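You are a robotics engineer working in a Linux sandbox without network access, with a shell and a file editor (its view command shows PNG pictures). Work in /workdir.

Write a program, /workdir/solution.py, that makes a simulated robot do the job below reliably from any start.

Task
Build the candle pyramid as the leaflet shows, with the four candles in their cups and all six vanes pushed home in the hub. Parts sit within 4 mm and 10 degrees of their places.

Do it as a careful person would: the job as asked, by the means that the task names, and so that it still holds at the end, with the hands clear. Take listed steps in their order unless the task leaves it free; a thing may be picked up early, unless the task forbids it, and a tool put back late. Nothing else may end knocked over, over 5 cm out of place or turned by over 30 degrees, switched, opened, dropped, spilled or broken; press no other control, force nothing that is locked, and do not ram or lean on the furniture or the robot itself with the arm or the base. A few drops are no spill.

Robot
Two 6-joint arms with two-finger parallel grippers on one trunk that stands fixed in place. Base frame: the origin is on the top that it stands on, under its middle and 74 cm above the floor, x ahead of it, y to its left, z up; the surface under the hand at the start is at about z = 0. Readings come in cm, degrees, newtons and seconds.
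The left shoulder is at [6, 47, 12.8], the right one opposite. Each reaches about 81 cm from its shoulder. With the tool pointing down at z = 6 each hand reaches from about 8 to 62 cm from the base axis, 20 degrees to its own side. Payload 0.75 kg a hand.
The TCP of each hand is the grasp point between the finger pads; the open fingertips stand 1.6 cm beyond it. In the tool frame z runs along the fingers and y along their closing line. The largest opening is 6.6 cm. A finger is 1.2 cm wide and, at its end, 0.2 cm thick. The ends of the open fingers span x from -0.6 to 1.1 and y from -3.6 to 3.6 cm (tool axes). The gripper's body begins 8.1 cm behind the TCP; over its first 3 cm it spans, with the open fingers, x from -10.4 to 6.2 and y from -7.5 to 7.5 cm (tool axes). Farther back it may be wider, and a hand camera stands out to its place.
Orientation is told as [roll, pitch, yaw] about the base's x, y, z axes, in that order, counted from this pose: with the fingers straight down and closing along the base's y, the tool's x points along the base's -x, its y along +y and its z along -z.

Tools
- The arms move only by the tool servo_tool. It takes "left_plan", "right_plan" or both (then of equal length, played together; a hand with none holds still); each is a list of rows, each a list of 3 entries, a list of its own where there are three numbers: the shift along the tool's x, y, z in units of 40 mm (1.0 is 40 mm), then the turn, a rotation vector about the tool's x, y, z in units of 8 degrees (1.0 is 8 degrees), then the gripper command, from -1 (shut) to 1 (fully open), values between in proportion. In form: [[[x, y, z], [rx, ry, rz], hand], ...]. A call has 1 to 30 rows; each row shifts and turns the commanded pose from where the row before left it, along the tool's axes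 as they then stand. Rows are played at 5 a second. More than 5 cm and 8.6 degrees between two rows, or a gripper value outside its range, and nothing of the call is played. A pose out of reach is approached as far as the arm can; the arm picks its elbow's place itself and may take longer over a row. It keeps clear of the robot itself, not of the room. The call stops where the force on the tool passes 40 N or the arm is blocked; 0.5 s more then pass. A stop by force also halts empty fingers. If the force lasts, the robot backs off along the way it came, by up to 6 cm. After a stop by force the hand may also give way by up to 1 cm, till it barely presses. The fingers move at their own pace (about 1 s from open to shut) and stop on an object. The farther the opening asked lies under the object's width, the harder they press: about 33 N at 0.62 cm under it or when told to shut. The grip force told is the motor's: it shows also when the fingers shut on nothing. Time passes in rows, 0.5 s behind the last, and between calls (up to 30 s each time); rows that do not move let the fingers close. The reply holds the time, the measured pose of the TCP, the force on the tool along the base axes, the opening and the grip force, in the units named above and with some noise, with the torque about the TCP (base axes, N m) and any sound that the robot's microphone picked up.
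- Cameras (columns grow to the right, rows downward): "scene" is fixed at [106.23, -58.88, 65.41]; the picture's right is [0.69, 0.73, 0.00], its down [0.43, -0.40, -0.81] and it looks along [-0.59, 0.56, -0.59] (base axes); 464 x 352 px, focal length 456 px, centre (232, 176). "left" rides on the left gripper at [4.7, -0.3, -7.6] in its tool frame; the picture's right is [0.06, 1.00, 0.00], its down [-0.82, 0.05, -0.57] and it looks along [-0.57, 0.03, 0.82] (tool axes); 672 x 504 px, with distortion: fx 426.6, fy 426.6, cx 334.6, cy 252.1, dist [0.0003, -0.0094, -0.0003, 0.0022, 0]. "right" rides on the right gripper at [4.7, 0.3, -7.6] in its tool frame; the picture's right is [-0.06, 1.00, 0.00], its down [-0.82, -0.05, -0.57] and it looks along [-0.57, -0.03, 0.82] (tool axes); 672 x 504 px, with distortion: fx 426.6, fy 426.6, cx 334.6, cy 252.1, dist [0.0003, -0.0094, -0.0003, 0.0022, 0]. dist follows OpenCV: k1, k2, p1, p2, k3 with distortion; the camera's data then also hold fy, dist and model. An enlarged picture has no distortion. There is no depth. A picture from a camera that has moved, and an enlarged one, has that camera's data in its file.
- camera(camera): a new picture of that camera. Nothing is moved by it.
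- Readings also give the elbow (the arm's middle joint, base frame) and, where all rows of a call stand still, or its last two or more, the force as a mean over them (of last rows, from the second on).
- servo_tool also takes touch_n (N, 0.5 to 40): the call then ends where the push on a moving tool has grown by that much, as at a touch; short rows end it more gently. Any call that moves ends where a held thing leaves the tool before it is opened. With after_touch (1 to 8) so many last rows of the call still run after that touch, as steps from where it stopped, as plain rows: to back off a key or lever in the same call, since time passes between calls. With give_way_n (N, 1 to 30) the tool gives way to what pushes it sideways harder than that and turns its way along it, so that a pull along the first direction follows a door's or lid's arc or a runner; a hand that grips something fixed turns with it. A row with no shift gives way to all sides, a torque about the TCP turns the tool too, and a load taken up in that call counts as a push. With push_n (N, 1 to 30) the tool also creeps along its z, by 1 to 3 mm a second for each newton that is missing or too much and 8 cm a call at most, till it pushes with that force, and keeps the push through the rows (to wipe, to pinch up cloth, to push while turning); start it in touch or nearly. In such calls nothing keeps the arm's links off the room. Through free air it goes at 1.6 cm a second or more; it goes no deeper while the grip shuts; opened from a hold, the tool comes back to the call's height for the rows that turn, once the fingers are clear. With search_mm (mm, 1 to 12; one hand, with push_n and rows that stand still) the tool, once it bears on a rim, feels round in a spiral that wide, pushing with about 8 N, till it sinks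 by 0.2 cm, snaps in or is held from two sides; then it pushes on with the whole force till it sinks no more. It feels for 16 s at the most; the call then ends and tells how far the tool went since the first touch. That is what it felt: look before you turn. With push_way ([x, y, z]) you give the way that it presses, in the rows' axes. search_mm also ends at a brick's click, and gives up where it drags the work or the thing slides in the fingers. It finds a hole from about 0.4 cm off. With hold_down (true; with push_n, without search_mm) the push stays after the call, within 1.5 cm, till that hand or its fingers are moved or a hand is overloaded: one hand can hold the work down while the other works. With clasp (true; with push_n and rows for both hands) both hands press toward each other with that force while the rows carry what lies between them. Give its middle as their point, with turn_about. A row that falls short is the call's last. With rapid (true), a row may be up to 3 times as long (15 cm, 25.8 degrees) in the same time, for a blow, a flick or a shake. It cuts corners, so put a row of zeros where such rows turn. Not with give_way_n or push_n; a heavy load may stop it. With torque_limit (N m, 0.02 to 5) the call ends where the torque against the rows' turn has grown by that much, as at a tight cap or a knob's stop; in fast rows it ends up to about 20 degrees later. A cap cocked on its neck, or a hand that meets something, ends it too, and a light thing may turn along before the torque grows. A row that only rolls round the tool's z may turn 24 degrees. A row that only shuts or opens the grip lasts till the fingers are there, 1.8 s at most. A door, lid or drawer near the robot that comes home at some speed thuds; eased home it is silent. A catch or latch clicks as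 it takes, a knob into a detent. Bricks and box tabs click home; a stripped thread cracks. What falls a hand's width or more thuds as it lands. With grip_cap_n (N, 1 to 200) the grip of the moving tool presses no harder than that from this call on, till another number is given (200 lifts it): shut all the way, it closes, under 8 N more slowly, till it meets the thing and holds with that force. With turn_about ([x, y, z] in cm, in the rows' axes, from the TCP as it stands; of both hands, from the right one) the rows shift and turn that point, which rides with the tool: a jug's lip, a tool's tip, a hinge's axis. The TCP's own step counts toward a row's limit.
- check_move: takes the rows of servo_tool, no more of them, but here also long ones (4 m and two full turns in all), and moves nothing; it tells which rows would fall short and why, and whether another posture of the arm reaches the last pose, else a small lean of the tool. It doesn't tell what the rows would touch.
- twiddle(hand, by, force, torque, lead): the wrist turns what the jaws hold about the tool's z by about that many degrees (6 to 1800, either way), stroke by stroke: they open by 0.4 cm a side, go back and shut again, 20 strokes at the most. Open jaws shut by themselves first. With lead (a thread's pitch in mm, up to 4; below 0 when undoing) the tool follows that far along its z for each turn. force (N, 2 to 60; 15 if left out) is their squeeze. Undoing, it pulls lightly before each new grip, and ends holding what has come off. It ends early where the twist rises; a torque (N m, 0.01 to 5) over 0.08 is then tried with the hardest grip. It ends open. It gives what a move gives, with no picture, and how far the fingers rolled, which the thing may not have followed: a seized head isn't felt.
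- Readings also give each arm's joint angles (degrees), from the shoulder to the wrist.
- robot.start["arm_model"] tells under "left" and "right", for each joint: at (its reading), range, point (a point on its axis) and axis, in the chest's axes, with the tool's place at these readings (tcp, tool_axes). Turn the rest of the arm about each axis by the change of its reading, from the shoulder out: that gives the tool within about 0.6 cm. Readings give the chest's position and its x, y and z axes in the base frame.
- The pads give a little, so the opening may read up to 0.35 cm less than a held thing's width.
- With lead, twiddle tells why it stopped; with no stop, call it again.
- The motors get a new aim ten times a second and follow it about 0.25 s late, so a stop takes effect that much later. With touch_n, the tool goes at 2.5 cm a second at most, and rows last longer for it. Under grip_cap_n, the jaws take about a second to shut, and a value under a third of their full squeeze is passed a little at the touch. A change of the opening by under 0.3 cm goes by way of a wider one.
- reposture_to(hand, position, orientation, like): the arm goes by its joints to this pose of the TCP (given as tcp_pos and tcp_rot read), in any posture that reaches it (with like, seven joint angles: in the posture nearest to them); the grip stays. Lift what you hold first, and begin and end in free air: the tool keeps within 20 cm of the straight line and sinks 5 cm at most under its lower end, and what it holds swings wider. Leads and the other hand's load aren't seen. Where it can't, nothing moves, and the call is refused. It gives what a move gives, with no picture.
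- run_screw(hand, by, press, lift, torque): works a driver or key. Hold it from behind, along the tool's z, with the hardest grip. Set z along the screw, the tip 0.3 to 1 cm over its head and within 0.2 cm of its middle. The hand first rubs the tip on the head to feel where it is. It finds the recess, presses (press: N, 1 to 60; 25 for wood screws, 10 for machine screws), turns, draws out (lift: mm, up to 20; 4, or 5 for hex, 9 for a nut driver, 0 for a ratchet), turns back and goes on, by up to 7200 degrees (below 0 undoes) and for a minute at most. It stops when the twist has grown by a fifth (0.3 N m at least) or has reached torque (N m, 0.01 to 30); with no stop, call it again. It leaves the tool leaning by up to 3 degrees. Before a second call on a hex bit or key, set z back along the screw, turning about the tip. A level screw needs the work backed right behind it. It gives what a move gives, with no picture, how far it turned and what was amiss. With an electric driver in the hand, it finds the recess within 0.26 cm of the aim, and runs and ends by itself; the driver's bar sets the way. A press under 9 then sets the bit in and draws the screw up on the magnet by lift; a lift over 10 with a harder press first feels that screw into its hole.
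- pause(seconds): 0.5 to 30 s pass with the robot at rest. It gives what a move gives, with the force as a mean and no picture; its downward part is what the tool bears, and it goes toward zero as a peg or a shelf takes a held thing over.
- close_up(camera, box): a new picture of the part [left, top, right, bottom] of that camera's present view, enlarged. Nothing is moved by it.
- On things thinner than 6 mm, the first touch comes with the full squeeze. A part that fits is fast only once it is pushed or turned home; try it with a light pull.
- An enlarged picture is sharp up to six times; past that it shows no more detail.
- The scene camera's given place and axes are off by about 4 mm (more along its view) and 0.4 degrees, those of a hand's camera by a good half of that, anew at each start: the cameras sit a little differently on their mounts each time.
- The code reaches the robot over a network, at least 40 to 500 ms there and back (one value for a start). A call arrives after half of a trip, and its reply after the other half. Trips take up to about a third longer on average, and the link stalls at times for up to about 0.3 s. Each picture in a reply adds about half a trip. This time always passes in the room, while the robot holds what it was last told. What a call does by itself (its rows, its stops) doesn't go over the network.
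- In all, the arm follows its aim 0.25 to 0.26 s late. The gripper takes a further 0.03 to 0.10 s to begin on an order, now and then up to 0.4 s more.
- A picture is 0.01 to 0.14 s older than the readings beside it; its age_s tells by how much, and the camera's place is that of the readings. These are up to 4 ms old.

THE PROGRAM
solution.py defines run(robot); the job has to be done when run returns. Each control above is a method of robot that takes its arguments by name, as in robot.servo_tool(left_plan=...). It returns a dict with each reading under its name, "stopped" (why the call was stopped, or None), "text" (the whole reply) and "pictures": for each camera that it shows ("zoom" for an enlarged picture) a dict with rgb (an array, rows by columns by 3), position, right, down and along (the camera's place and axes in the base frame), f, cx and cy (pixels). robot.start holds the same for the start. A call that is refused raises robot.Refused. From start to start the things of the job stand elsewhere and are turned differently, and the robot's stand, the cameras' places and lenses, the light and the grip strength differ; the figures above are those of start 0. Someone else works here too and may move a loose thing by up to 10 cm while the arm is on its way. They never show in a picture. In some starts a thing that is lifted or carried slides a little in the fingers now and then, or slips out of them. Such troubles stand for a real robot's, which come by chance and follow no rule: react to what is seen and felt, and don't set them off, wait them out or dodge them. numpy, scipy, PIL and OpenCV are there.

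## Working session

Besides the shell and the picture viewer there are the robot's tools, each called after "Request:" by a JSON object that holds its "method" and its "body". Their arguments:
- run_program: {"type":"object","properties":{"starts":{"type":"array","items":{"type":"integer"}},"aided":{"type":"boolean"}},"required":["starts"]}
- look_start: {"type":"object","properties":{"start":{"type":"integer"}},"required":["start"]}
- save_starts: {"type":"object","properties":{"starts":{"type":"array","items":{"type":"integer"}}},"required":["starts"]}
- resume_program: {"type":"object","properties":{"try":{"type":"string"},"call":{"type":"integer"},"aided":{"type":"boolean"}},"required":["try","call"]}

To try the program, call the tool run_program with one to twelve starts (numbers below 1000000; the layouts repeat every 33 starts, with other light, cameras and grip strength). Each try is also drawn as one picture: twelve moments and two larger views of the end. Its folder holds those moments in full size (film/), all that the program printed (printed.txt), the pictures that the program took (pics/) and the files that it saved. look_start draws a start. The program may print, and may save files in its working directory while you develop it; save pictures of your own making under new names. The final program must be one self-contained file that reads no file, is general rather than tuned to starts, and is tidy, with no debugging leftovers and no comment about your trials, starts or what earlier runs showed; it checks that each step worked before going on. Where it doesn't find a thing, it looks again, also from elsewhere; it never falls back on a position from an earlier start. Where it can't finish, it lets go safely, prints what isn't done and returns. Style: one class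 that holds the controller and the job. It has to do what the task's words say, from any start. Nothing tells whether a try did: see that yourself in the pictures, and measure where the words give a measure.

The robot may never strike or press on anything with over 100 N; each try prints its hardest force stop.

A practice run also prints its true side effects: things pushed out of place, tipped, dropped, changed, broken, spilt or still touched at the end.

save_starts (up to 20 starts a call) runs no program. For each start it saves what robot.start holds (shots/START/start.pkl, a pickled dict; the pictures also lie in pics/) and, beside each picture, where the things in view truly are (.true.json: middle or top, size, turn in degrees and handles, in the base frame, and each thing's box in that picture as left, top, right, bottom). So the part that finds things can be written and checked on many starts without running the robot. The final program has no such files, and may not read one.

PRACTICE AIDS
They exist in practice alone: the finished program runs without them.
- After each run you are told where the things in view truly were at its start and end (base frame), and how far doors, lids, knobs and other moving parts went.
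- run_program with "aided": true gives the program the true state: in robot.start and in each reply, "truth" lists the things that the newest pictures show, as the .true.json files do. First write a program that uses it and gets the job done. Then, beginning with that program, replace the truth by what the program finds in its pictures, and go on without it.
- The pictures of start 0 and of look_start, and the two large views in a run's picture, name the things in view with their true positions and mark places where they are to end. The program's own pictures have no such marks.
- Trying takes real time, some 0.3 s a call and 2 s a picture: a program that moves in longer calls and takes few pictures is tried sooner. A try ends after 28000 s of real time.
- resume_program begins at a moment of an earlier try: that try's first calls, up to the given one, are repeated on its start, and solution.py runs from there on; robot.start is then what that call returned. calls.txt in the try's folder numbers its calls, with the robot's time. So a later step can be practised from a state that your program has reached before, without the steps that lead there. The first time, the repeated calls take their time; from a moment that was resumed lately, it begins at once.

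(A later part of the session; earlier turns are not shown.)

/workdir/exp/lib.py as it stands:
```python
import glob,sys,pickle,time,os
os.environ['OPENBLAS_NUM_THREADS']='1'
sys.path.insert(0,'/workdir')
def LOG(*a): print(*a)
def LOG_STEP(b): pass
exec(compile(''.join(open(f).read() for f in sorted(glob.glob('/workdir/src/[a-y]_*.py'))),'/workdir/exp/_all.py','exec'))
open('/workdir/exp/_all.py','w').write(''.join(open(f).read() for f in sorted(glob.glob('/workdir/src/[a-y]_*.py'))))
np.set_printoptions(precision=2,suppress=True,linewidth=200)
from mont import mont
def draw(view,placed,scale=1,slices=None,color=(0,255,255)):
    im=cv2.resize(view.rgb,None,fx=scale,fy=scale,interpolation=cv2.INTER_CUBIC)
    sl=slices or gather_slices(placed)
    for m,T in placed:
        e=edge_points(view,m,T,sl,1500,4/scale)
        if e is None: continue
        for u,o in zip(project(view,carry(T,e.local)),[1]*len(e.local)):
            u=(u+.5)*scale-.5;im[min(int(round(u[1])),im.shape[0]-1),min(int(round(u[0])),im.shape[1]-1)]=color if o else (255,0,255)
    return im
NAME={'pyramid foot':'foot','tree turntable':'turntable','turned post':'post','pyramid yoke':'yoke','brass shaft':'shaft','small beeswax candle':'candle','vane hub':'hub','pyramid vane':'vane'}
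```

```bash
cd /workdir; for s in 118 160 134 102 78 75 98 137 156 80 93 114; do echo "== $s"; grep "TROUBLE\|leant\|CRASH\|thud\|put down True" runs/035_start$s/log.txt | cut -c1-110 | uniq -f2 -c; done; grep "hub" runs/035_start134/log.txt | sed 's/np.float[0-9]*//g' | sed 's/\(foot\|turn\|post\|shaf\|cand\|vane\|yoke\|hand\)[-+?][^ ]* *//g' | grep -v TRUTH | cut -c1-110 | head -40
```

```text
== 118
      1 [38 115s] TROUBLE the right arm would touch the leaflet's stand
      1 [55 140s] put down True 2.94 [-18.16 -11.39  -1.33]
== 160
      1 [809 1402s] TROUBLE the left arm cannot go straight there
== 134
      1 [107 200s] TROUBLE the post is not where it was
      8 [485 873s] TROUBLE the hub is not to be found
== 102
      1 [124 210s] TROUBLE the turntable does not go in
      8 [692 1001s] TROUBLE no hand gets at a vane to turn the hub
== 78
      1 [688 1063s] TROUBLE the left arm would touch the leaflet's stand
== 75
== 98
== 137
      1 [30 74s] TROUBLE the fingers did not get a good hold of the yoke
== 156
      2 [40 97s] TROUBLE the fingers did not get a good hold of the yoke
== 80
== 93
      1 [534 958s] TROUBLE the left arm cannot go straight there
== 114
[485 873s] TROUBLE the hub is not to be found
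[528 953s] TROUBLE the hub is not to be found
[578 1055s] TROUBLE the hub is not to be found
[621 1125s] TROUBLE the hub is not to be found
[664 1199s] TROUBLE the hub is not to be found
[707 1274s] TROUBLE the hub is not to be found
[750 1347s] TROUBLE the hub is not to be found
[793 1421s] TROUBLE the hub is not to be found
```

```bash
cd /workdir; ls; wc -l src/*; cat src/h_find.py
```

```text
__pycache__
build.sh
exp
final.sh
m.png
m2.png
m_scene.png
mont.py
pics
resume.txt
runs
shots
solution.py
src
src_v1
src_v2
src_v3
src_v4
start0
tr.py
   245 src/a_geom.py
    88 src/a_kin.py
   321 src/a_parts.py
   194 src/b_view.py
   214 src/c_fit.py
   170 src/d_state.py
   292 src/e_look.py
   220 src/f_plan.py
   158 src/g_move.py
   142 src/h_find.py
   279 src/i_hand.py
   281 src/j_job.py
     8 src/z_run.py
  2612 total

    # ------------------------------------------------------------ making sure of things

    def middle(self, body):
        return carry(self.place(body), body.model.middle)

    def rotor(self):
        return [body for body in self.of_kind(VANE) if body.seat]

    def pinned(self, body):
        """Whether a part of the frame is kept in its seat by a later one."""
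        return bool(body.seat) and any(sort is body.kind and self.of_kind(later)[0].seat for sort, later in PINS)

    def unseat(self, body):
        if body.seat:
            body.seat.part = None
        body.stuck_in, body.seat = body.seat, None
        self.attach(body, self.board)

    def lose(self, body):
        """Gives up a part's place; the camera that put it there has to be surer to put it there again."""
        LOG('LOST', body.name, self.middle(body))
        for vane in self.rotor() if body is self.hub else ():
            self.lose(vane)
        self.unseat(body)
        self.refuted.append((body.kind, body.finder, carry(body.local, body.model.middle)))
        body.known, body.stuck_in = False, None

    def check(self, body, views=1, seen=None):
        """Looks at a part from one side after another, till it is seen more often than missed. False if it is not there."""
        seen, tried = list(seen or self.look(self.scene, [body])), []
        for arm in sorted(self.arms, key=lambda arm: norm(self.middle(body) - arm.shoulder)) * 2:
            unsure = -3 < seen.count(True) - seen.count(False) < views
            if unsure and not arm.held and self.observe(arm, tried, self.middle(body)[None], [body]):
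                seen += self.look(arm.camera, [body])
        return seen.count(True) >= seen.count(False)

    def find_rotor(self, camera):
        """Follows the hub round; as its sockets look alike, the vanes tell which of them is which."""
        hub = self.hub
        self.loosen(hub, self.slack(hub) + spread(0, (0, 0, 10)))
        view = self.picture(camera, self.middle(hub) + [(x, y, z) for x, y, z in product((-10, 10), (-10, 10), (-3, 3))])
        if self.track(view, camera, hub):
            def score(T):
                hub.local = T
                fits = [self.try_fit(view, camera, vane, slack=self.slack(vane) / 2) for vane in self.rotor()]
                return sum(max(fit.score - .6, 0) for fit in fits if fit)

            turns = hub.local @ spins(60)
            scores = [score(turns[0]) + .1]
            if scores[0] < .2 * len(self.rotor()) + .05:
                scores += [score(T) for T in turns[1:]]
            hub.local = turns[np.argmax(scores)]
            LOG('rotor', np.array(scores), heading(self.place(hub)[:3, 0]))
            for vane in self.rotor():
                self.track(view, camera, vane)

    def search_all(self, view, camera, region):
        """Looks for all missing parts: where the board holds them ready, in the next seats, and lying about."""
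        for sort in KINDS:
            seats = [seat for seat in self.open_seats() if seat.kind is sort]
            for T in STORES.get(sort.name, []) + [inverse(self.place(self.board)) @ self.home(seat) for seat in seats]:
                for body in self.missing(sort)[:1]:
                    self.adopt(view, camera, sort, [self.try_place(view, camera, body, T, False)], .72)
        for thorough in (False, True):
            for sort in KINDS:
                self.search(view, camera, sort, region, thorough)

    def find_missing(self, scene=True):
        """Searches with the scene camera, and then with the hands' cameras from one place after another.

        Two parts at one place are one that was counted twice."""
        foot, tried = self.foot.local, []
        for pair in combinations(self.parts, 2):
            first, twin = sorted(pair, key=lambda body: body.parent is self.board)
            if first.known and twin.known and first.kind is twin.kind and norm(self.middle(first) - self.middle(twin)) < .7:
                self.lose(twin)
        if scene and not all(body.known for body in self.parts):
            for arm in self.arms:
                self.park(arm)
            self.search_all(self.panorama(), self.scene, WORK_PLACE)
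        for (x, y), arm in product(((0, 6), (0, 28), (12, 12), (-14, 14), (8, 38)), self.arms):
            spot = np.array([(x, y * arm.side, 2.)])
            wanted = not all(body.known for body in self.parts)
            if wanted and not arm.held and self.observe(arm, tried, carry(self.place(self.board), spot), []):
                view = self.picture(arm.camera)
                for body in self.parts:
                    if body.known and norm(self.relative(body, self.board)[:3, 3] - spot) < 22:
                        self.track(view, arm.camera, body)
                self.search_all(view, arm.camera, spot + list(product((-17, 17), (-17, 17), (-2, 6))))
        if self.seats and foot[:3, 0] @ self.foot.local[:3, 0] < 0:
            self.foot.local = self.foot.local @ spin(EZ, 180)

    def census(self):
        """Checks on every part, and finds those that are no longer where they were."""
        for arm in self.arms:
            self.park(arm)
        if self.hub.seat:
            self.find_rotor(self.scene)
        view, doubtful = self.panorama(), []
        for body in self.parts:
            if body.known and body.parent.name != 'hand':
                self.stir(body, .15)
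                if self.track(view, self.scene, body) is False or body.failures >= 1:
                    doubtful.append(body)
        for body in sorted(reversed(doubtful), key=lambda body: body is not self.foot):
            self.stir(body, min(body.failures, 2))
            if body.known and not self.pinned(body) and not self.check(body, views=1 + (body.failures >= 1)):
                self.lose(body)
                if body is self.foot:
                    self.find_missing()
        self.find_missing()

    def misfit(self, body, seat):
        """How far a part is from sitting well in a seat; up to 1 is well. Of the hub and what is pinned only the
        height counts, and the hub tells it for the shaft that it hides."""
        if self.pinned(body) or (body.seat and body is self.hub):
            body = self.hub if body.kind is SHAFT else body
            return abs(self.middle(body)[2] - carry(self.home(body.seat), body.model.middle)[2]) / .36
        poses = inverse(self.home(seat)) @ self.place(body) @ body.kind.alike
        return min(max(norm(carry(T, seat.tips) - seat.tips, axis=1).max() / .36, angle_between(T[:3, 2], EZ) / 9)
                   for T in poses)

    def review(self, bodies):
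        """Checks that seated parts sit well. One that does not is to be seated anew, unless it carries others."""
        bodies = [body for body in bodies if not (body.kind is SHAFT and self.hub.seat)]
        for body in bodies:
            self.loosen(body, self.slack(body) / 4)
        looks = [self.look(camera, bodies) for camera in (self.scene, self.left.camera, self.right.camera)]
        for body, seen in zip(bodies, zip(*looks)):
            if not body.seat or self.pinned(body) or (True in seen and self.misfit(body, body.seat) < 1):
                continue
            LOG('review', body.name, seen, self.misfit(body, body.seat))
            if body.kind in (HUB, VANE):
                self.find_rotor(self.scene)
            self.loosen(body, self.slack(body))
            if not self.check(body, views=3):
                self.lose(body)
                raise Trouble(f'the {body.name} has left its seat')
            if self.misfit(body, body.seat) > 1 and not (body is self.hub and self.rotor()):
                self.unseat(body)
                raise Trouble(f'the {body.name} does not sit well')
```

```bash
cd /workdir; cat src/e_look.py
```

```text
    # ------------------------------------------------------------ looking

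    def picture(self, camera, points=None):
        """A new view, enlarged round some points where that shows them better."""
        lens, zoom = camera.lens, 1
        if points is not None:
            points = carry(inverse(self.place(camera)), points)
            pixels = project(lens, points)
            low, high = np.clip((pixels.min(0), pixels.max(0)), 0, lens.size)
            zoom = min(6., (lens.size / (high - low + 1)).min(), FINEST * np.median(points[:, 2]) / lens.f)
        if zoom > 1.3:
            half = lens.size / zoom / 2
            middle = np.clip((low + high) / 2, half, lens.size - half)
            reply = self.robot.close_up(camera=camera.name, box=np.r_[middle - half, middle + half].tolist())
        else:
            reply = self.robot.camera(camera=camera.name)
        view = make_view(reply['pictures']['zoom' if zoom > 1.3 else camera.name])
        self.find_cast(view, camera)
        return view

    def find_cast(self, view, camera):
        """Tells a picture's colour cast from the board."""
        eye = inverse(self.place(camera))
        grid = np.stack(np.meshgrid(np.arange(-15, 16, 1.5), np.arange(-39, 40, 1.5), BOARD_TOP + .05), -1).reshape(-1, 3)
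        points = carry(eye @ self.place(self.board), grid)
        points = points[inside(view, project(view, points)) & (points[:, 2] > 3)]
        points = points[::len(points) // 200 + 1]
        if len(points) > 30:
            points = points[~hidden(points, gather_slices([(model, eye @ T) for model, T in self.solids()]))]
        if len(points) > 30:
            columns, rows = project(view, points).astype(int).T
            camera.lens.cast = np.median(tints(cv2.blur(view.rgb, (3, 3))[rows, columns]), 1) - BOARD_TINTS
        view.cast = camera.lens.cast

    def panorama(self):
        """The scene camera's view, put together from enlarged pictures where it shows the work place."""
        wide, zoom = self.picture(self.scene), 3
        view = enlarged(wide, zoom)
        grid = np.stack(np.meshgrid(np.arange(-24, 23, 2), np.arange(-46, 47, 2), (0, 6)), -1).reshape(-1, 3)
        pixels = project(wide, carry(self.relative(self.board, self.scene), grid))
        tile = wide.size / (zoom + 1)
        for corner in tile * [(i, j) for i in range(zoom + 1) for j in range(zoom + 1)]:
            if ((pixels > corner) & (pixels < corner + tile)).all(1).sum() > 8:
                reply = self.robot.close_up(camera='scene', box=np.r_[corner, corner + tile].tolist())
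                paste(view, make_view(reply['pictures']['zoom']))
        return view

    def hiders(self, camera, model, without):
        """A function that gives the slices that may hide a model, for each pose of it in the camera's axes."""
        eye = inverse(self.place(camera))
        others = [(other, eye @ T) for other, T in self.solids(without)]
        spheres = np.array([carry(T, other.middle) for other, T in others]), np.array([m.radius for m, _ in others])

        def slices(T):
            middle = carry(T, model.middle)
            along = np.clip(spheres[0] @ unit(middle), 0, norm(middle))
            near = norm(spheres[0] - along[:, None] * unit(middle), axis=1) < spheres[1] + model.radius
            return gather_slices([(model, T)] + [solid for solid, close in zip(others, near) if close])
        return slices

    def try_fit(self, view, camera, body, group=None, slack=0.):
        """Fits a body to a view, within what the filter and some slack leave open; take_fit accepts the result.

        With a group of bodies, these are fitted in its stead, as one thing that goes with it."""
        model = joined([(member.model, self.relative(member, body)) for member in group]) if group else body.model
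        rates, T = self.relative_rates(body, camera), self.relative(body, camera)
        slices = self.hiders(camera, model, (group or [body]) + [arm for arm in self.arms if body is arm.hand])
        edges = edge_points(view, model, T, slices(T), 80)
        if edges is None:
            return None
        doubt = self.doubt.copy()
        doubt[body.columns, body.columns] += slack
        root = np.linalg.cholesky(rates @ doubt @ rates.T + fit_noise(view, edges.local, T) * (60 if group else 1))
        result = fit(view, model, T, root, slices, self.random)
        if result:
            result.body, result.slack, result.gain = body, slack, np.linalg.solve(root, rates @ doubt).T
        return result

    def take_fit(self, result):
        self.loosen(result.body, result.slack)
        self.correct(result.gain, result.z, result.certainty)

    def slack(self, body):
        """How a part may have moved unnoticed: in the fingers, in its seat, or on what it lies on."""
        if body.parent.name == 'hand':
            frame, doubt = inverse(body.local) @ shift(.3, 0, 1), spread((.3, .06, .3), (2, 6, 2))
        elif body.seat:
            frame, doubt = inverse(self.place(body)) @ self.home(body.seat), spread((.2, .2, .12), (2.5, 2.5, 8))
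        else:
            frame = inverse(self.place(body)) @ shift(*carry(self.place(body), body.model.middle))
            doubt = spread((.4, .4, .08), (1.5, 1.5, 4))
        return twists(frame) @ doubt @ twists(frame).T

    def stir(self, body, share):
        """Allows for a share of a part's slack since it was last seen. One that stands in a seat stays down in it."""
        self.loosen(body, share * self.slack(body))
        if body.seat and body.kind is not VANE:
            miss = carry(self.home(body.seat), body.model.middle) - self.middle(body)
            self.assume(self.spot_rates(body, self.foot, self.middle(body))[2], miss[2], .08)

    def track(self, view, camera, body):
        """Follows a body in a view, with more and more slack if it fits badly where it should be.

        True: seen; False: not there; None: this view cannot tell."""
        best = self.try_fit(view, camera, body)
        if best is None or best.length < 2.5 or (best.share < .3 and best.sway > 8):
            return None
        for scale in (.15, 1, 6) if body.kind and best.share > .25 and best.length > 5 else ():
            if best.score < .82 or norm(best.z) > 4:
                result = self.try_fit(view, camera, body, slack=scale * self.slack(body))
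                gained = result and result.score - best.score + .03 * max(norm(best.z) - 3, 0)
                if result and result.length > .75 * best.length and result.score > .7 and gained > .07:
                    on_board = self.relative(camera, self.board) @ result.pose
                    best = best if body.parent is self.board and self.overlaps(body, on_board) else result
        if best.score < .64:
            return False if best.share > .3 else None
        self.take_fit(best)
        return True

    def look(self, camera, bodies, points=None):
        """Takes a picture of some bodies, or of these points of them, and follows them in it."""
        if points is None:
            points = np.concatenate([carry(self.place(body), body.model.corners) for body in bodies])
        view = self.picture(camera, np.concatenate([points + way for way in (*np.eye(3), *-np.eye(3))]))
        return [self.track(view, camera, body) for body in bodies]

    def overlaps(self, body, T):
        """Whether a part with this pose in the board's axes would be where a known one is."""
        dots = carry(self.place(self.board) @ T, body.model.dots[::4])
        return any((distances(boxes([(other.model, self.place(other))]), dots) < .7).mean() > .4
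                   for other in self.parts if other.known and other is not body)

    def ground_under(self, points):
        """The height of the table, the board or the foot under points that are given in the board's axes."""
        on_foot = self.foot.known & (norm(points[..., :2] - self.foot.local[:2, 3], axis=-1) < FOOT_RADIUS)
        return np.where(on_foot, BOARD_TOP + FOOT_TOP, BOARD_TOP * (np.abs(points[..., :2]) < (16.5, 41)).all(-1))

    def unexplained(self, view, camera, sort, region):
        """Lines of sight (board's axes) to patches in a kind's colour that no known thing accounts for."""
        board = self.relative(self.board, camera)
        corners = carry(board, region)
        distance = np.median(np.maximum(corners[:, 2], 10))
        part = window(view, project(view, corners), 0, min(1, 7 * distance / view.f))
        if part is None:
            return []
        spots = colour_spots(part, sort.material, sort.mark_size * part.f / distance)
        eye, rays = inverse(board)[:3, 3], sight_lines(part, spots) @ board[:3, :3]
        spots = eye + rays * ((BOARD_TOP + 1.5 - eye[2]) / np.minimum(rays[:, 2], -.05))[:, None]
        wanted = ((spots[:, :2] > region.min(0)[:2]) & (spots[:, :2] < region.max(0)[:2])).all(1)
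        known = [(FITTINGS_MODEL if body is self.foot and self.seats and sort.material != DARK else body.model,
                  self.relative(body, camera)) for body in self.parts + [self.stand] if body.known]
        wanted[wanted] = ~hidden(carry(board, spots + 2.5 * rays)[wanted], gather_slices(known))
        return unit(distinct(spots[wanted], 1, sort.mark_size, 24) - eye) if wanted.any() else []

    def guesses(self, view, camera, sort, ray, tumbled):
        """The best rough poses (board's axes) of a part whose mark is on a line of sight, with their scores."""
        board = self.relative(self.board, camera)
        eye = inverse(board)[:3, 3]
        spot = carry(board, eye + ray * (BOARD_TOP + 1.5 - eye[2]) / ray[2])
        scale = min(1., 11 * spot[2] / view.f)
        part = window(view, project(view, spot[None]), (2 * sort.model.radius + 2) * view.f / spot[2], scale)
        if part is None:
            return []

        def rate(rotations):
            poses = [T for R in rotations for T in resting_poses(sort, eye, ray, R, self.ground_under)]
            rated = sorted([(*rough_score(part, sort.model, board @ T), T[2, 3]) for T in poses], key=lambda row: -row[0])
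            return [(score, at_height(inverse(board) @ T, eye, height)) for score, T, height in rated[:16]]

        if not tumbled:
            step = np.clip(110 / sort.model.radius, 12, 20)
            return rate([turn(EZ, a) @ R for R in sort.rests for a in np.arange(0, sort.period, step)])[:4]
        rotations = [turn(EZ, a) @ turn(EY, np.degrees(np.arccos(b))) @ turn(EZ, c)
                     for a, b, c in self.random.uniform((0, -1, 0), (360, 1, 360), (2000, 3))]
        rated = rate([R for R in rotations if can_lie(sort.model, R)][:500])
        for count, angle in ((16, 13), (8, 7)):
            rated = rate([turn(self.random.normal(size=3), angle * (k > 0)) @ T[:3, :3]
                          for _, T in rated[:count] for k in range(16)])
        return rated[:4]

    def try_place(self, view, camera, body, T, free, wide=False):
        """Fits a part from a rough pose in the board's axes, flat on what it lies on or free to tilt."""
        doubt = spread((.7, .7, .15), (13, 13, 10)) if free else spread((.6, .6, .03), (.3, .3, 7))
        if wide:
            along = T[:2, :3] @ np.cov(body.model.corners.T) @ T[:2, :3].T
            doubt[:2, :2] += .12 * along
        axes = twists(inverse(T) @ shift(*carry(T, body.model.middle)))
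        self.put(body, self.board, T, axes @ doubt @ axes.T)
        result = self.try_fit(view, camera, body)
        body.known = False
        if result and result.share > .25 and can_lie(body.model, self.relative(camera, self.board) @ result.pose):
            eye = self.relative(camera, self.board)
            result.place, result.free = eye @ result.pose, free or abs(T[2, :3]).max() < .99
            if free:
                result.place[:3, 3] = grounded(body.model, result.place, eye[:3, 3], self.ground_under)
            else:
                yaw = np.degrees(rotation_vector(result.place @ inverse(T))[2])
                result.place = at_height(pose(turn(EZ, yaw) @ T[:3, :3], result.place[:3, 3]), eye[:3, 3], T[2, 3])
            return result

    def polish(self, view, camera, body, T, free):
        """Fits a part again and again from a rough pose, in the end free to tilt if that fits clearly better."""
        best = self.try_place(view, camera, body, T, free, wide=True)
        for free in (free, True, True, True):
            if not best or best.score < .42:
                break
            result = self.try_place(view, camera, body, best.place, free)
            if result and result.score > best.score + (.05 if free and not best.free else -.01):
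                best = result
            elif free:
                break
        return best

    def doubt_level(self, body, camera):
        """Near the board's rim, one camera cannot tell how high a part lies, and so how far away."""
        if np.ptp(self.ground_under(carry(body.local, body.model.middle) + 3 * np.r_[np.eye(3), -np.eye(3)])):
            sight = np.r_[unit(self.relative(camera, body)[:3, 3] - body.model.middle), 0, 0, 0]
            self.loosen(body, np.outer(sight, sight))

    def settle(self, body):
        """Lifts a loose part out of the level ground that it seems to reach into."""
        points = carry(body.local, body.model.corners)
        levels = self.ground_under(points)
        sunk = levels[0] - points[:, 2].min()
        if sunk > .1 and not np.ptp(levels):
            body.local = shift(z=sunk) @ body.local
            self.loosen(body, spread(sunk, 0))

    def adopt(self, view, camera, sort, results, least):
        """Takes the best fits that do not overlap for missing parts of a kind."""
        for result in sorted(filter(None, results), key=lambda result: -result.score):
            body = next(iter(self.missing(sort)), None)
            refuted = any(was is sort and by is camera and norm(carry(result.place, sort.model.middle) - place) < 2
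                          for was, by, place in self.refuted)
            if body and result.score > (.88 if refuted else least) and not self.overlaps(body, result.place):
                result = self.try_place(view, camera, body, result.place, result.free)
                if result and result.score > least - .06:
                    body.known, body.finder = True, camera
                    self.take_fit(result)
                    self.doubt_level(body, camera)
                    LOG(body.name, 'adopt', result.free, round(result.score, 2)) if result.free or result.score < .84 else 0

    def missing(self, sort):
        return [body for body in self.of_kind(sort) if not body.known]

    def search(self, view, camera, sort, region, thorough=True):
        """Looks for the missing parts of a kind in a region that is given in the board's axes."""
        results = []
        for tumbled, least in ((False, .8), (True, .68))[:1 + thorough]:
            missing = self.missing(sort)
            if missing:
                rays = self.unexplained(view, camera, sort, region)[:6 if tumbled else None]
                guesses = [guess for ray in rays for guess in self.guesses(view, camera, sort, ray, tumbled)]
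                guesses = sorted(guesses, key=lambda guess: -guess[0])[:3 * len(missing) + 6]
                results += [self.polish(view, camera, missing[0], T, tumbled) for _, T in guesses]
                self.adopt(view, camera, sort, results, least)

    def find_stand(self, view):
        """Fits the leaflet's stand from several places along the board, as its panels look much like its rim."""
        def fit_from(T):
            self.put(self.stand, None, T, spread((2.5, 2.5, .1), (.2, 1, 5)))
            return self.try_fit(view, self.scene, self.stand)

        results = [fit_from(shift(31, y)) for y in range(-16, 21, 4)]
        best = max(filter(None, results), key=lambda result: result.score, default=None)
        T = best and self.place(self.scene) @ best.pose
        result = best and fit_from(shift(*T[:2, 3]) @ spin(EZ, heading(T[:3, 0])))
        if not result or result.score < .45:
            raise Trouble("the leaflet's stand is not to be found")
        self.take_fit(result)

    def survey(self):
        """Finds the board, the leaflet's stand and the parts in the scene camera's pictures."""
        view = self.panorama()
        small = window(view, np.array([(0, 0), view.size]), 0, .5)
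        stored = joined([(sort.model, T) for sort in KINDS for T in STORES.get(sort.name, [])])
        for model, shown in ((stored, view), (self.board.model, small)):
            self.board.model = model  # the parts that it holds ready stand for it in the first fit
            result = self.try_fit(shown, self.scene, self.board)
            if result:
                self.take_fit(result)
                self.loosen(self.board, spread((.3, .3, 0), (0, 0, .3)))
        self.find_stand(small)
        self.find_cast(view, self.scene)
        for sort in KINDS:
            results = [self.try_place(view, self.scene, body, T, False)
                       for body in self.missing(sort)[:1] for T in STORES.get(sort.name, [])]
            self.adopt(view, self.scene, sort, results, .58)
        for thorough in (False, True):
            for sort in KINDS:
                self.search(view, self.scene, sort, WORK_PLACE, thorough)
```

```bash
cd /workdir; ls runs/035_start134 | head -30; ls runs/035_start134/pics | head -40; grep -v '^ *look' runs/035_start134/log.txt | cut -c1-200 | head -40; cat exp/replay.py exp/ck.py
```

```text
calls.txt
ck_0039_0.pkl
ck_0069_1.pkl
ck_0101_2.pkl
ck_0107_2.pkl
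ck_0149_2.pkl
ck_0170_2.pkl
ck_0206_3.pkl
ck_0244_4.pkl
ck_0293_5.pkl
ck_0315_5.pkl
ck_0352_6.pkl
ck_0371_6.pkl
ck_0419_7.pkl
ck_0451_8.pkl
ck_0485_9.pkl
ck_0528_9.pkl
ck_0578_9.pkl
ck_0621_9.pkl
ck_0664_9.pkl
ck_0707_9.pkl
ck_0750_9.pkl
ck_0793_9.pkl
film
film.png
log.txt
ov
pics
printed.txt
solution.py
000_left.json
000_left.png
000_right.json
000_right.png
000_scene.json
000_scene.png
007_scene.json
007_scene.png
008_zoom.json
008_zoom.png
009_zoom.json
009_zoom.png
010_zoom.json
010_zoom.png
011_zoom.json
011_zoom.png
012_zoom.json
012_zoom.png
013_zoom.json
013_zoom.png
014_zoom.json
014_zoom.png
015_zoom.json
015_zoom.png
016_left.json
016_left.png
019_left.json
019_left.png
020_right.json
020_right.png
024_right.json
024_right.png
026_left.json
026_left.png
029_right.json
029_right.png
031_left.json
031_left.png
034_right.json
034_right.png
[0 0s] start
[13 12s] candle adopt False 0.78
[13 12s] candle adopt False 0.8
[13 12s] candle adopt False 0.83
[14 12s] group (0.93, np.float64(0.6))
[14 12s]   look left f427 hand+.96/z1.2/s1.0 foot+.96/z1.0/s.2 yoke+.88/z1.2/s.9 vane+.95/z.9/s.9 vane+.94/z.5/s.8 vane+.96/z.6/s.8 vane+.95/z.5/s.8 vane+.90/z.8/s.9 vane+.95/z.8/s.9
[16 33s] group (0.87, np.float64(0.8))
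[16 33s]   look left f427 hand+.98/z.8/s1.0 foot+.94/z1.8/s.7 turn+.85/z.7/s.6 post+.81/z1.1/s.8 post+.79/z.7/s.7 yoke+.92/z1.2/s.9 shaf+.63>.89/z1.4/s.8 vane+.98/z1.1/s.8 vane+.97/z.5/s.8 vane+.92/z.
[17 33s] group (0.79, np.float64(0.8))
[17 33s]   look right f427 hand+.91/z2.3/s1.0 turn+.88/z.8/s.5 post+.93/z1.3/s.8 post+.94/z.6/s.8 yoke+.86/z.8/s.6 shaf+.87/z1.2/s.9 cand+.82/z1.7/s.8 cand+.82/z.6/s.6 cand+.80/z1.1/s.7 cand+.79/z.7/s
[19 42s] group (0.87, np.float64(0.7))
[19 42s]   look right f427 hand+.94/z1.2/s1.0 foot+.89/z1.5/s.7 turn+.89/z.6/s.6 yoke+.88/z1.6/s.9 vane+.84/z1.0/s.7 vane+.88/z.6/s.9 vane+.69/z.3/s.7 vane+.88/z.7/s.9 vane+.93/z1.3/s.9 vane+.91/z.8/s
[21 45s]   look left f427 foot+.91/z.8/s.6 yoke+.91/z1.1/s.9 vane+.96/z.4/s.8 vane+.93/z.7/s.8 vane+.96/z.9/s.7
[23 47s]   look right f427 foot+.85/z.9/s.7 turn+.87/z.5/s.5 post+.96/z1.1/s.9 yoke+.88/z1.2/s.9 vane+.97/z1.3/s.5
[25 50s]   look left f427 vane+.94/z.7/s.8 vane+.95/z.6/s.8 vane+.96/z.9/s.9 vane+.96/z.5/s.8 vane+.96/z.8/s.7 vane+.94/z.8/s.8
[27 54s]   look right f427 turn+.90/z.5/s.4 post+.92/z1.0/s.8 post+.95/z.9/s.9 shaf+.81/z1.8/s.9 cand?.85/z.3/s1.0 cand+.75/z1.0/s.9 cand+.81/z1.4/s.9
[29 59s]   look left f427 foot+.89/z.7/s.7 yoke+.92/z1.6/s.9 vane+.96/z1.4/s.8 vane+.96/z.7/s.8
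[31 64s]   look right f427 turn+.85/z1.0/s.6 post+.99/z.6/s1.0 yoke+.89/z1.4/s.8
[33 70s]   look left f427 foot+.91/z.7/s.5 vane+.95/z1.4/s.9 vane+1.00/z1.5/s1.0
[35 75s]   look right f427 foot+.93/z1.3/s.4 cand+.80/z1.9/s.9
[37 80s]   look left f427 vane+.89/z1.5/s1.0 vane+.93/z1.5/s.7 vane+.92/z.6/s.4
[39 88s]   look right f427 turn+.87/z1.7/s.5 post+.89/z1.2/s.7 post+.85/z.8/s.5
[39 88s] TRUTH foot d[ 0.27  0.2  -0.01] | turntable d[ 0.37  0.18 -0.01] | post d[ 0.38  0.14 -0.01] | post d[ 0.36  0.21 -0.01] | yoke d[ 0.36  0.25 -0.02] | shaft d[ 0.38  0.17 -0.03] | candle d[ 0
[39 88s] STEP 0 cpu 30 real 253 MB 162
[39 88s] STEP 0 cpu 36 real 260 MB 162
[39 88s] prepare yoke 6.48 None
[39 88s] STEP 0 cpu 38 real 262 MB 162
[39 88s] STEP 0 cpu 38 real 262 MB 162
[39 88s] plan turntable right 2.64 direct
[41 104s]   look right f427 turn+.96/z1.4/s.5
[42 104s]   look scene f2903 turn+.97/z1.1/s.5
[42 104s] moved [-0.03  0.02 -0.  ] [0.29 0.07 0.25]
[43 106s]   home_in [-0.11  0.01 -0.1 ]
[44 108s]   home_in [-0.09  0.1   0.06]
[45 109s] gripped turntable 1.65 1.78 32.9 0
[47 110s]   look right f427 turn+.87/z.3/s.4
[49 116s]   look right f427 foot?.84/z.4/s.2 turn+.88/z.2/s.4
[50 116s]   look scene f2900 foot+.88/z1.3/s.5 turn+.93/z1.0/s.5
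[50 116s]   doubt [0.07 0.07 0.05]
[52 121s]   look left f985 foot+.91/z1.1/s.5 turn+.94/z1.2/s.5
from ck import *
import json
def pic(path):
    d=json.load(open(path+'.json'));d['rgb']=cv2.imread(path+'.png')[...,::-1].copy();return d
class Rb:
    def __init__(s,D,first):
        s.D=D;s.names=[os.path.basename(f)[:-4] for f in sorted(glob.glob(D+'/pics/*.png')) if int(os.path.basename(f).split('_')[0])>=first]
    def camera(s,camera):
        n=s.names.pop(0);assert camera in n,n
        return {'pictures':{camera:pic(s.D+'/pics/'+n)}}
    def close_up(s,camera,box):
        n=s.names.pop(0);assert 'zoom' in n,n
        return {'pictures':{'zoom':pic(s.D+'/pics/'+n)}}
def hand_view(b,D,name):
    arm=b.left if 'left' in name else b.right;P=pic(D+'/pics/'+name);s=-arm.side
    nominal=pose(np.array([(.06*-s,1,0),(-.82,.05*-s,-.57),(-.57,.03*-s,.82)]).T,(4.7,.3*s,-7.6));u,_,w=np.linalg.svd(nominal[:3,:3]);nominal[:3,:3]=u@w
    b.set_joints(arm,joint_angles(arm.shoulder,picture_pose(P)@inverse(nominal)));b.loosen(arm.hand,spread(.2,.4))
    b.robot=Rb(D,int(name.split('_')[0]));return arm,b.picture(arm.camera)
def scores(b,v,cam):
    return ' '.join(f'{p.name[:4]}{r.score:.2f}' for p in b.parts if p.known for r in [b.try_fit(v,cam,p)] if r and r.share>.3)
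def errors(b,i):
    sys.path.insert(0,'/workdir');import tr;cwd=os.getcwd();os.chdir('/workdir');truth=tr.truth(i%33);os.chdir(cwd)
    out=[];d0=None
    for p in b.parts:
        if not p.known: out.append(p.name+' MISSING');continue
        c=b.middle(p);t=min([t for t in truth if NAME.get(t['name'])==p.name],key=lambda t:norm(c-t['centre']));d=c-t['centre']
        if d0 is None: d0=d*(1,1,0)
        if norm(d-d0)<5: out.append(f"{p.name[:2]}{norm((d-d0)[:2]):.1f}/{d[2]:.1f}".replace('0.','.')+(f"/t{angle_between(b.place(p)[:3,2],EZ):.0f}:{t['tilt']}" if p.name in('hub','yoke','turntable') else ''))
    return ' '.join(out)
from lib import *
import lib,io
exec(open('/workdir/exp/dev.py').read().replace("def LOG(*a):","def _LOG(*a):"),lib.__dict__)
from lib import *
def load(path):
    return lib.restore(path,None)
```

```bash
cd /workdir; cat src/j_job.py
```

```text
    # ------------------------------------------------------------ the job

    def start_up(self):
        """Finds the parts, and learns from the hands' cameras how far off the arms' readings are."""
        for arm in self.arms:
            self.park(arm)
        self.survey()
        seen = {body: [] for body in self.parts}
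        for arm, near in product(self.arms, (False, True)):
            if near:
                self.observe(arm, [], self.middle(self.foot if self.foot.known else self.board)[None], [self.foot])
            view = self.picture(arm.camera)
            self.track(view, arm.camera, arm.hand)
            known = [body for body in self.parts if body.known]
            result = known and self.try_fit(view, arm.camera, self.board, known)
            LOG('group', result and (round(result.score, 2), round(norm(result.z), 1)))
            if result and result.score > .45:
                self.take_fit(result)
                for body in known:
                    seen[body].append(self.track(view, arm.camera, body))
        for body, verdicts in seen.items():
            if verdicts.count(False) > 1 and True not in verdicts:
                self.lose(body)
        self.find_missing(scene=False)
        if not self.foot.known:
            raise Trouble('the foot is not to be found')
        self.plan_seats()

    def seat(self, sort, local, stages, turns=np.eye(4)[None], tips=((0, 0, 0),), parent=None):
        """A place for a part. Its stages tell how far short of it the part meets each opening, and whose that is."""
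        return Record(kind=sort, parent=parent or self.foot, local=local, stages=stages, turns=turns, part=None,
                      tips=np.array(tips, float), way=EX if sort is VANE else EZ)

    def plan_seats(self):
        """The seats in the leaflet's order."""
        foot, hub, posts = [self.foot], [self.hub], self.of_kind(POST)
        turntable, yoke = self.of_kind(TURNTABLE), self.of_kind(YOKE)

        def far_first(places):
            return sorted(places, key=lambda T: -norm(carry(self.place(self.foot), T[:3, 3]) - self.right.shoulder))

        sockets, cups = [shift(x, 0, 1.72) for x in (-POST_X, POST_X)], [shift(x, y, 1.7) for x, y in CUPS]
        self.seats = [
            self.seat(TURNTABLE, shift(z=1.6), [(1, foot)], spins(10)),
            *[self.seat(POST, T, [(TENON, foot)], spins(10)) for T in far_first(sockets)],
            self.seat(YOKE, shift(z=14.1), [(TENON, posts)], spins(180), [(-POST_X, 0, 0), (POST_X, 0, 0)]),
            self.seat(SHAFT, shift(z=1.6), [(13.7, yoke), (4.4, turntable)], spins(10)),
            *[self.seat(CANDLE, T, [(1.3, foot)], spins(6)) for T in far_first(cups)],
            self.seat(HUB, shift(z=HUB_HEIGHT), [(HUB_BORE, yoke)], spins(10)),
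            *[self.seat(VANE, T, [(TENON, hub)], tips=[(-TENON, 0, 0)], parent=self.hub) for T in SOCKETS]]

    def open_seats(self):
        """The seat that is next; of the vanes' seats, any may be."""
        seats = [seat for seat in self.seats if not seat.part]
        return seats if seats and seats[0].kind is VANE else seats[:1]

    def seated(self):
        return [seat.part for seat in self.seats if seat.part]

    def loose(self, sort):
        return [body for body in self.of_kind(sort) if body.known and not body.seat]

    def source(self, body, extra=(), skewed=False):
        """The station at which a part lies now; one that is in a seat has to leave it the way it came."""
        seat = body.seat or body.stuck_in
        if seat:
            way = self.way_out(seat) * (seat.stages[0][0] + 1.5)
            return self.station(body, body, body.kind.alike, way, without=[seat.parent], extra=extra)
        self.settle(body)
        return self.lying_at(body, body, body.kind.alike, extra, skewed)

    def goal(self, body, seats, without=(), extra=()):
        """The station of some seats. A part had best be turned as the leaflet draws it, the hub as suits the vanes."""
        choices = [(seat, T) for seat in seats for T in seat.turns]
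        homes = {seat: self.home(seat) @ shift(.3 * (seat.kind is VANE)) for seat in seats}
        poses = np.array([homes[seat] @ T for seat, T in choices])
        yaws, costs = np.array([heading(T[:3, 0]) for T in poses]), 0.
        if body.kind in (TURNTABLE, POST):
            off = np.abs(wrap(yaws - heading(self.place(self.foot)[:3, 0]), 90 if body.kind is POST else 180))
            costs = np.minimum(off, 15) / (5 if body.kind is POST else 10)
        elif body.kind is HUB and self.wished is not None:
            costs = np.abs(wrap(yaws - self.wished, 60)) / 8
        ways = [homes[seat][:3, :3] @ seat.way * (seat.stages[0][0] + 1.5) for seat, _ in choices]
        station = self.station(body, None, poses, ways, costs, without, extra)
        station.seats = choices
        return station

    def plan_direct(self, bodies, seats, limit, **options):
        """The best move that brings one of some parts straight to one of some seats."""
        best = None
        for body in sorted(bodies, key=lambda body: (body.failures, abs(self.middle(body)[1]))):
            plan = self.plan_carry(self.source(body), self.goal(body, seats, **options), limit - 1.5 * body.failures)
            if plan:
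                best, limit = plan, plan.cost + 1.5 * body.failures - .5
        return best

    def plan_swap(self, bodies, seat):
        """The next move by way of another seat of the kind, which serves as a rest that both hands get at."""
        for other in self.seats:
            if other.kind is seat.kind is not VANE and other is not seat:
                guests = [other.part] if other.part else []
                first = self.plan_direct(bodies, [other], AWKWARD, without=guests)
                if first and self.plan_carry(first.goal, self.goal(first.start.body, [seat], guests), AWKWARD):
                    return self.plan_direct(guests, [seat], 20.) if guests else first

    def plan_move(self, bodies, seats, **options):
        """The best move toward some seats: straight there, or to a place where a part can be gripped better."""
        plan = self.plan_direct(bodies, seats, AWKWARD + 3 * max(body.relays for body in bodies), **options)
        body = plan.start.body if plan else min(bodies, key=lambda body: body.failures)
        limit = plan.cost + 1.5 * body.failures - DETOUR * (1 + body.relays) if plan else 22.
        goal = self.goal(body, seats, **options)
        plan = (self.plan_relay(self.source(body), self.rests(body), [goal], limit) or plan
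                or self.plan_swap(bodies, seats[0]) or self.plan_detour(body, goal)
                or self.plan_direct(bodies, seats, 2 * AWKWARD, **options))
        if not plan:
            body.failures, self.prepared = body.failures + 1, [sort for sort in self.prepared if sort is not FOOT]
            raise Trouble(f'no hand can bring the {body.name} to its seat')
        LOG('plan', plan.start.body.name, plan.arm.name, plan.cost, 'direct' if plan.goal.seats else 'relay')
        return plan

    def plan_vane(self):
        """The best move of a vane if the hub could be turned at will; notes the heading that its socket should have."""
        seats = [self.seat(VANE, shift(z=HUB_HEIGHT) @ T @ SOCKETS[0], [(TENON, [])]) for T in spins(10)]
        plan = self.plan_move(self.loose(VANE), seats, without=[self.hub, *self.rotor()])
        last = plan if plan.goal.seats else plan.then
        self.wished = heading(last.goal.poses[last.last][:3, 0])
        return plan

    def frame_costs(self, sort, local):
        """The cost of getting at the open seats of a kind once the earlier parts stand, if the foot had this pose."""
        body = min(self.of_kind(sort), key=lambda body: bool(body.seat))
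        seats = [seat for seat in self.seats if seat.kind is sort and not seat.part]
        lying_now, self.foot.local = self.foot.local, local
        goals = [self.goal(body, [seat], extra=self.earlier(sort)) for seat in seats]
        self.foot.local = lying_now
        places = [shift(x, y) @ lying(sort.model, turn(EZ, yaw)) @ T
                  for x, y, yaw in product((-10, 0), (-20, 0, 20), range(0, 180, 30)) for T in sort.alike[:2]]
        anywhere = self.station(body, self.board, np.array(places), (0, 0, 3), without=self.parts)
        plans = [self.plan_carry(anywhere if sort is YOKE else goal, goal, 20.) for goal in goals]
        return max((plan.cost if plan else 20. for plan in plans), default=0.)

    def set_foot(self):
        """Turns the foot a little if the frame would bar the way to a cup, and draws it a little nearer if the
        hands would not get the yoke onto the posts."""
        foot, T = self.foot, self.foot.local
        if self.frame_costs(CANDLE, T) > 7:
            T = min((T @ spin(EZ, angle) for angle in (-8, 8, -14, 14, -20, 20)),
                    key=lambda T: max(self.frame_costs(CANDLE, T), 4) + angle_between(T[:3, 0], foot.local[:3, 0]) / 5)
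        others = self.obstacles([foot, self.board, *self.seated(), *self.arms])
        outline = carry(self.place(self.board) @ T, outline_points(FOOT.model))
        nearer = [T] + [shift(-way) @ T for way in (1.5, 3, 4.5)
                        if self.pulled + way < 4.6 and distances(others, outline - way * EX).min() > .5]
        T = next((T for T in nearer if self.frame_costs(YOKE, T) < 2.2), nearer[-1])
        if T is foot.local or foot.relays >= 3:
            return self.prepared.append(FOOT)
        LOG('foot turn', offset(foot.local, T))
        way, foot.relays = norm(offset(foot.local, T)[:3]), foot.relays + 1
        if self.drag(foot, T, 200):
            self.pulled += way
            self.loosen(foot, self.slack(foot))
            self.check(foot, views=2)

    def earlier(self, sort):
        """The models and poses of the parts that are seated before those of a kind."""
        return [(seat.kind.model, self.home(seat)) for seat in takewhile(lambda seat: seat.kind is not sort, self.seats)]

    def prepare(self, sort):
        """Brings a part within easy reach, if the growing pyramid would bar the way to it."""
        earlier = self.earlier(sort)
        for body in self.loose(sort):
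            goal = self.goal(body, [self.seats[len(earlier)]], extra=earlier)
            late = self.plan_carry(self.source(body, earlier), goal, AWKWARD)
            limit = late.cost - DETOUR * (1 + body.relays) if late else 22.
            plan = self.plan_relay(self.source(body), self.rests(body, earlier), [goal], limit)
            plan = plan if plan or late else self.plan_detour(body, goal, earlier)
            LOG('prepare', sort.name, late and late.cost, plan and (plan.arm.name, round(plan.cost, 1), plan.then.arm.name, round(plan.then.cost, 1)))
            if plan and body.relays < 3 and body.failures < 4:
                return self.carry_out(plan)
        self.prepared.append(sort)

    def carry_out(self, plan):
        """Makes a planned move. False if the part turns out to lie elsewhere."""
        arm, body = plan.arm, plan.start.body
        body.failures += 1
        if not self.take(plan):
            body.failures -= .7
            return False
        if plan.goal.seats:
            self.place_held(arm, plan.goal)
        else:
            self.put_down(arm, [plan.goal])
            body.relays += 1
        body.failures, body.shunned = 0, []
        return True

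    def place_held(self, arm, goal):
        """Seats the part in a hand and checks it; puts it down if this grip has not served."""
        body, k = arm.held, self.best_place(arm, goal, arm.held.local)
        arm.tries += 1
        if k is None or arm.tries > 2:
            return self.put_down(arm)
        seat, turned = goal.seats[k]
        seat.local = seat.local @ turned
        self.insert(arm, seat)
        last = all(other.part for other in self.seats if other.kind is seat.kind)
        self.review(self.seated() if last else [member for member in seat.stages[0][1] if member.seat] + [body])

    def advance(self):
        """Does the next thing that the job needs."""
        seats = self.open_seats()
        sort, bodies = seats[0].kind, self.loose(seats[0].kind)
        for arm in self.arms:
            if arm.held:
                return self.place_held(arm, self.goal(arm.held, seats)) if arm.held.kind is sort else self.put_down(arm)
        if not bodies or not self.foot.known:
            raise Trouble(f'the {sort.name if self.foot.known else FOOT.name} is not to be found')
        for body, seat in product(bodies, seats):
            if self.misfit(body, seat) < 1 and not body.stuck_in:
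                seat.part, body.seat = body, seat
                return self.attach(body, seat.parent)
        for early in (FOOT, YOKE, HUB):
            if early not in self.prepared:
                return self.set_foot() if early is FOOT else self.prepare(early)
        if sort is HUB and self.loose(VANE):
            self.plan_vane()
        return self.next_vane(bodies, seats) if sort is VANE else self.carry_out(self.plan_move(bodies, seats))

    def next_vane(self, bodies, seats):
        """Moves a vane, or first brings an empty socket to where a hand gets at it."""
        plan = self.plan_vane()
        if plan.goal.seats:
            plan = self.plan_direct(bodies, seats, plan.cost + 1.5 * plan.start.body.failures + 2.5)
        angles = sorted((wrap(self.wished - heading(self.home(seat)[:3, 0])) for seat in seats), key=abs)
        angles = [angle for angle in angles[:2] if abs(angle) < abs(angles[0]) + 35]
        if not plan and abs(angles[0]) > 6:
            return self.turn_rotor(angles) if self.rotor() else self.unseat(self.hub)
        if norm(self.lean()) > (1.2 if plan else .4) and not self.straightened:
            return self.straighten()
        return self.carry_out(plan or self.plan_move(bodies, seats))

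    def build(self):
        """Works till every seat is filled, or till nothing has come of many tries."""
        most, setbacks, steps, troubled = 0, 0, 0, False
        while setbacks < 8 and steps < 16:
            steps += 1
            try:
                if not self.seats:
                    self.start_up()
                elif troubled:
                    self.census()
                elif self.open_seats():
                    self.advance()
                elif norm(self.lean()) > .3 and self.straightened < 3:
                    self.straighten()
                else:
                    return
                troubled = False
            except (Trouble, self.robot.Refused) as trouble:
                LOG('TROUBLE', trouble)
                setbacks, troubled, self.last_trouble = setbacks + 1, True, trouble
            filled = len(self.seated())
            if filled > most:
                most, setbacks, steps, self.straightened = filled, 0, 0, 0
            LOG_STEP(self)

    def finish(self):
        """Frees the hands, takes them clear and tells what is not done."""
        for arm, action in product(self.arms, (self.put_down, self.park)):
            try:
                if arm.held or action == self.park:
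                    action(arm)
            except (Trouble, self.robot.Refused) as trouble:
                print(f'The {arm.name} hand is not clear: {trouble}.')
        undone = [seat.kind.name for seat in self.seats if not seat.part or self.misfit(seat.part, seat) > 1.1]
        if self.hub.seat and norm(self.lean()) > .5:
            undone.append('setting the frame upright')
        if undone or not self.seats:
            print(f'Not done: {", ".join(undone) or "everything"}. Last trouble: {self.last_trouble}.')
        else:
            print('The pyramid is built.')
```

```bash
cd /workdir; python3 mont.py 3 1 runs/035_start134/pics/000_scene.png runs/035_start134/pics/008_zoom.png runs/035_start134/pics/009_zoom.png runs/035_start134/pics/010_zoom.png runs/035_start134/pics/011_zoom.png runs/035_start134/pics/012_zoom.png runs/035_start134/pics/013_zoom.png runs/035_start134/pics/014_zoom.png runs/035_start134/pics/015_zoom.png; grep -n "WORK_PLACE" src/*.py | head; grep -i hub runs/035_start134/printed.txt | head; cat mont.py
```

```text
src/a_parts.py:6:WORK_PLACE = np.array([(x, y, z) for x in (-26, 23) for y in (-50, 50) for z in (0, 8)])
src/e_look.py:292:                self.search(view, self.scene, sort, WORK_PLACE, thorough)
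src/h_find.py:81:            self.search_all(self.panorama(), self.scene, WORK_PLACE)
Not done: hub, vane, vane, vane, vane, vane, vane. Last trouble: the hub is not to be found.
import sys
from PIL import Image
def mont(files,out='m.png',cols=3,scale=1):
    ims=[Image.open(f) if isinstance(f,str) else Image.fromarray(f) for f in files]
    if scale!=1: ims=[i.resize((int(i.width*scale),int(i.height*scale)),Image.LANCZOS) for i in ims]
    w=max(i.width for i in ims);h=max(i.height for i in ims);cols=min(cols,len(ims))
    W=Image.new('RGB',(w*cols,h*((len(ims)+cols-1)//cols)))
    for k,i in enumerate(ims): W.paste(i,((k%cols)*w,(k//cols)*h))
    W.save(out)
if __name__=='__main__': mont(sys.argv[3:],cols=int(sys.argv[1]),scale=float(sys.argv[2]))
```

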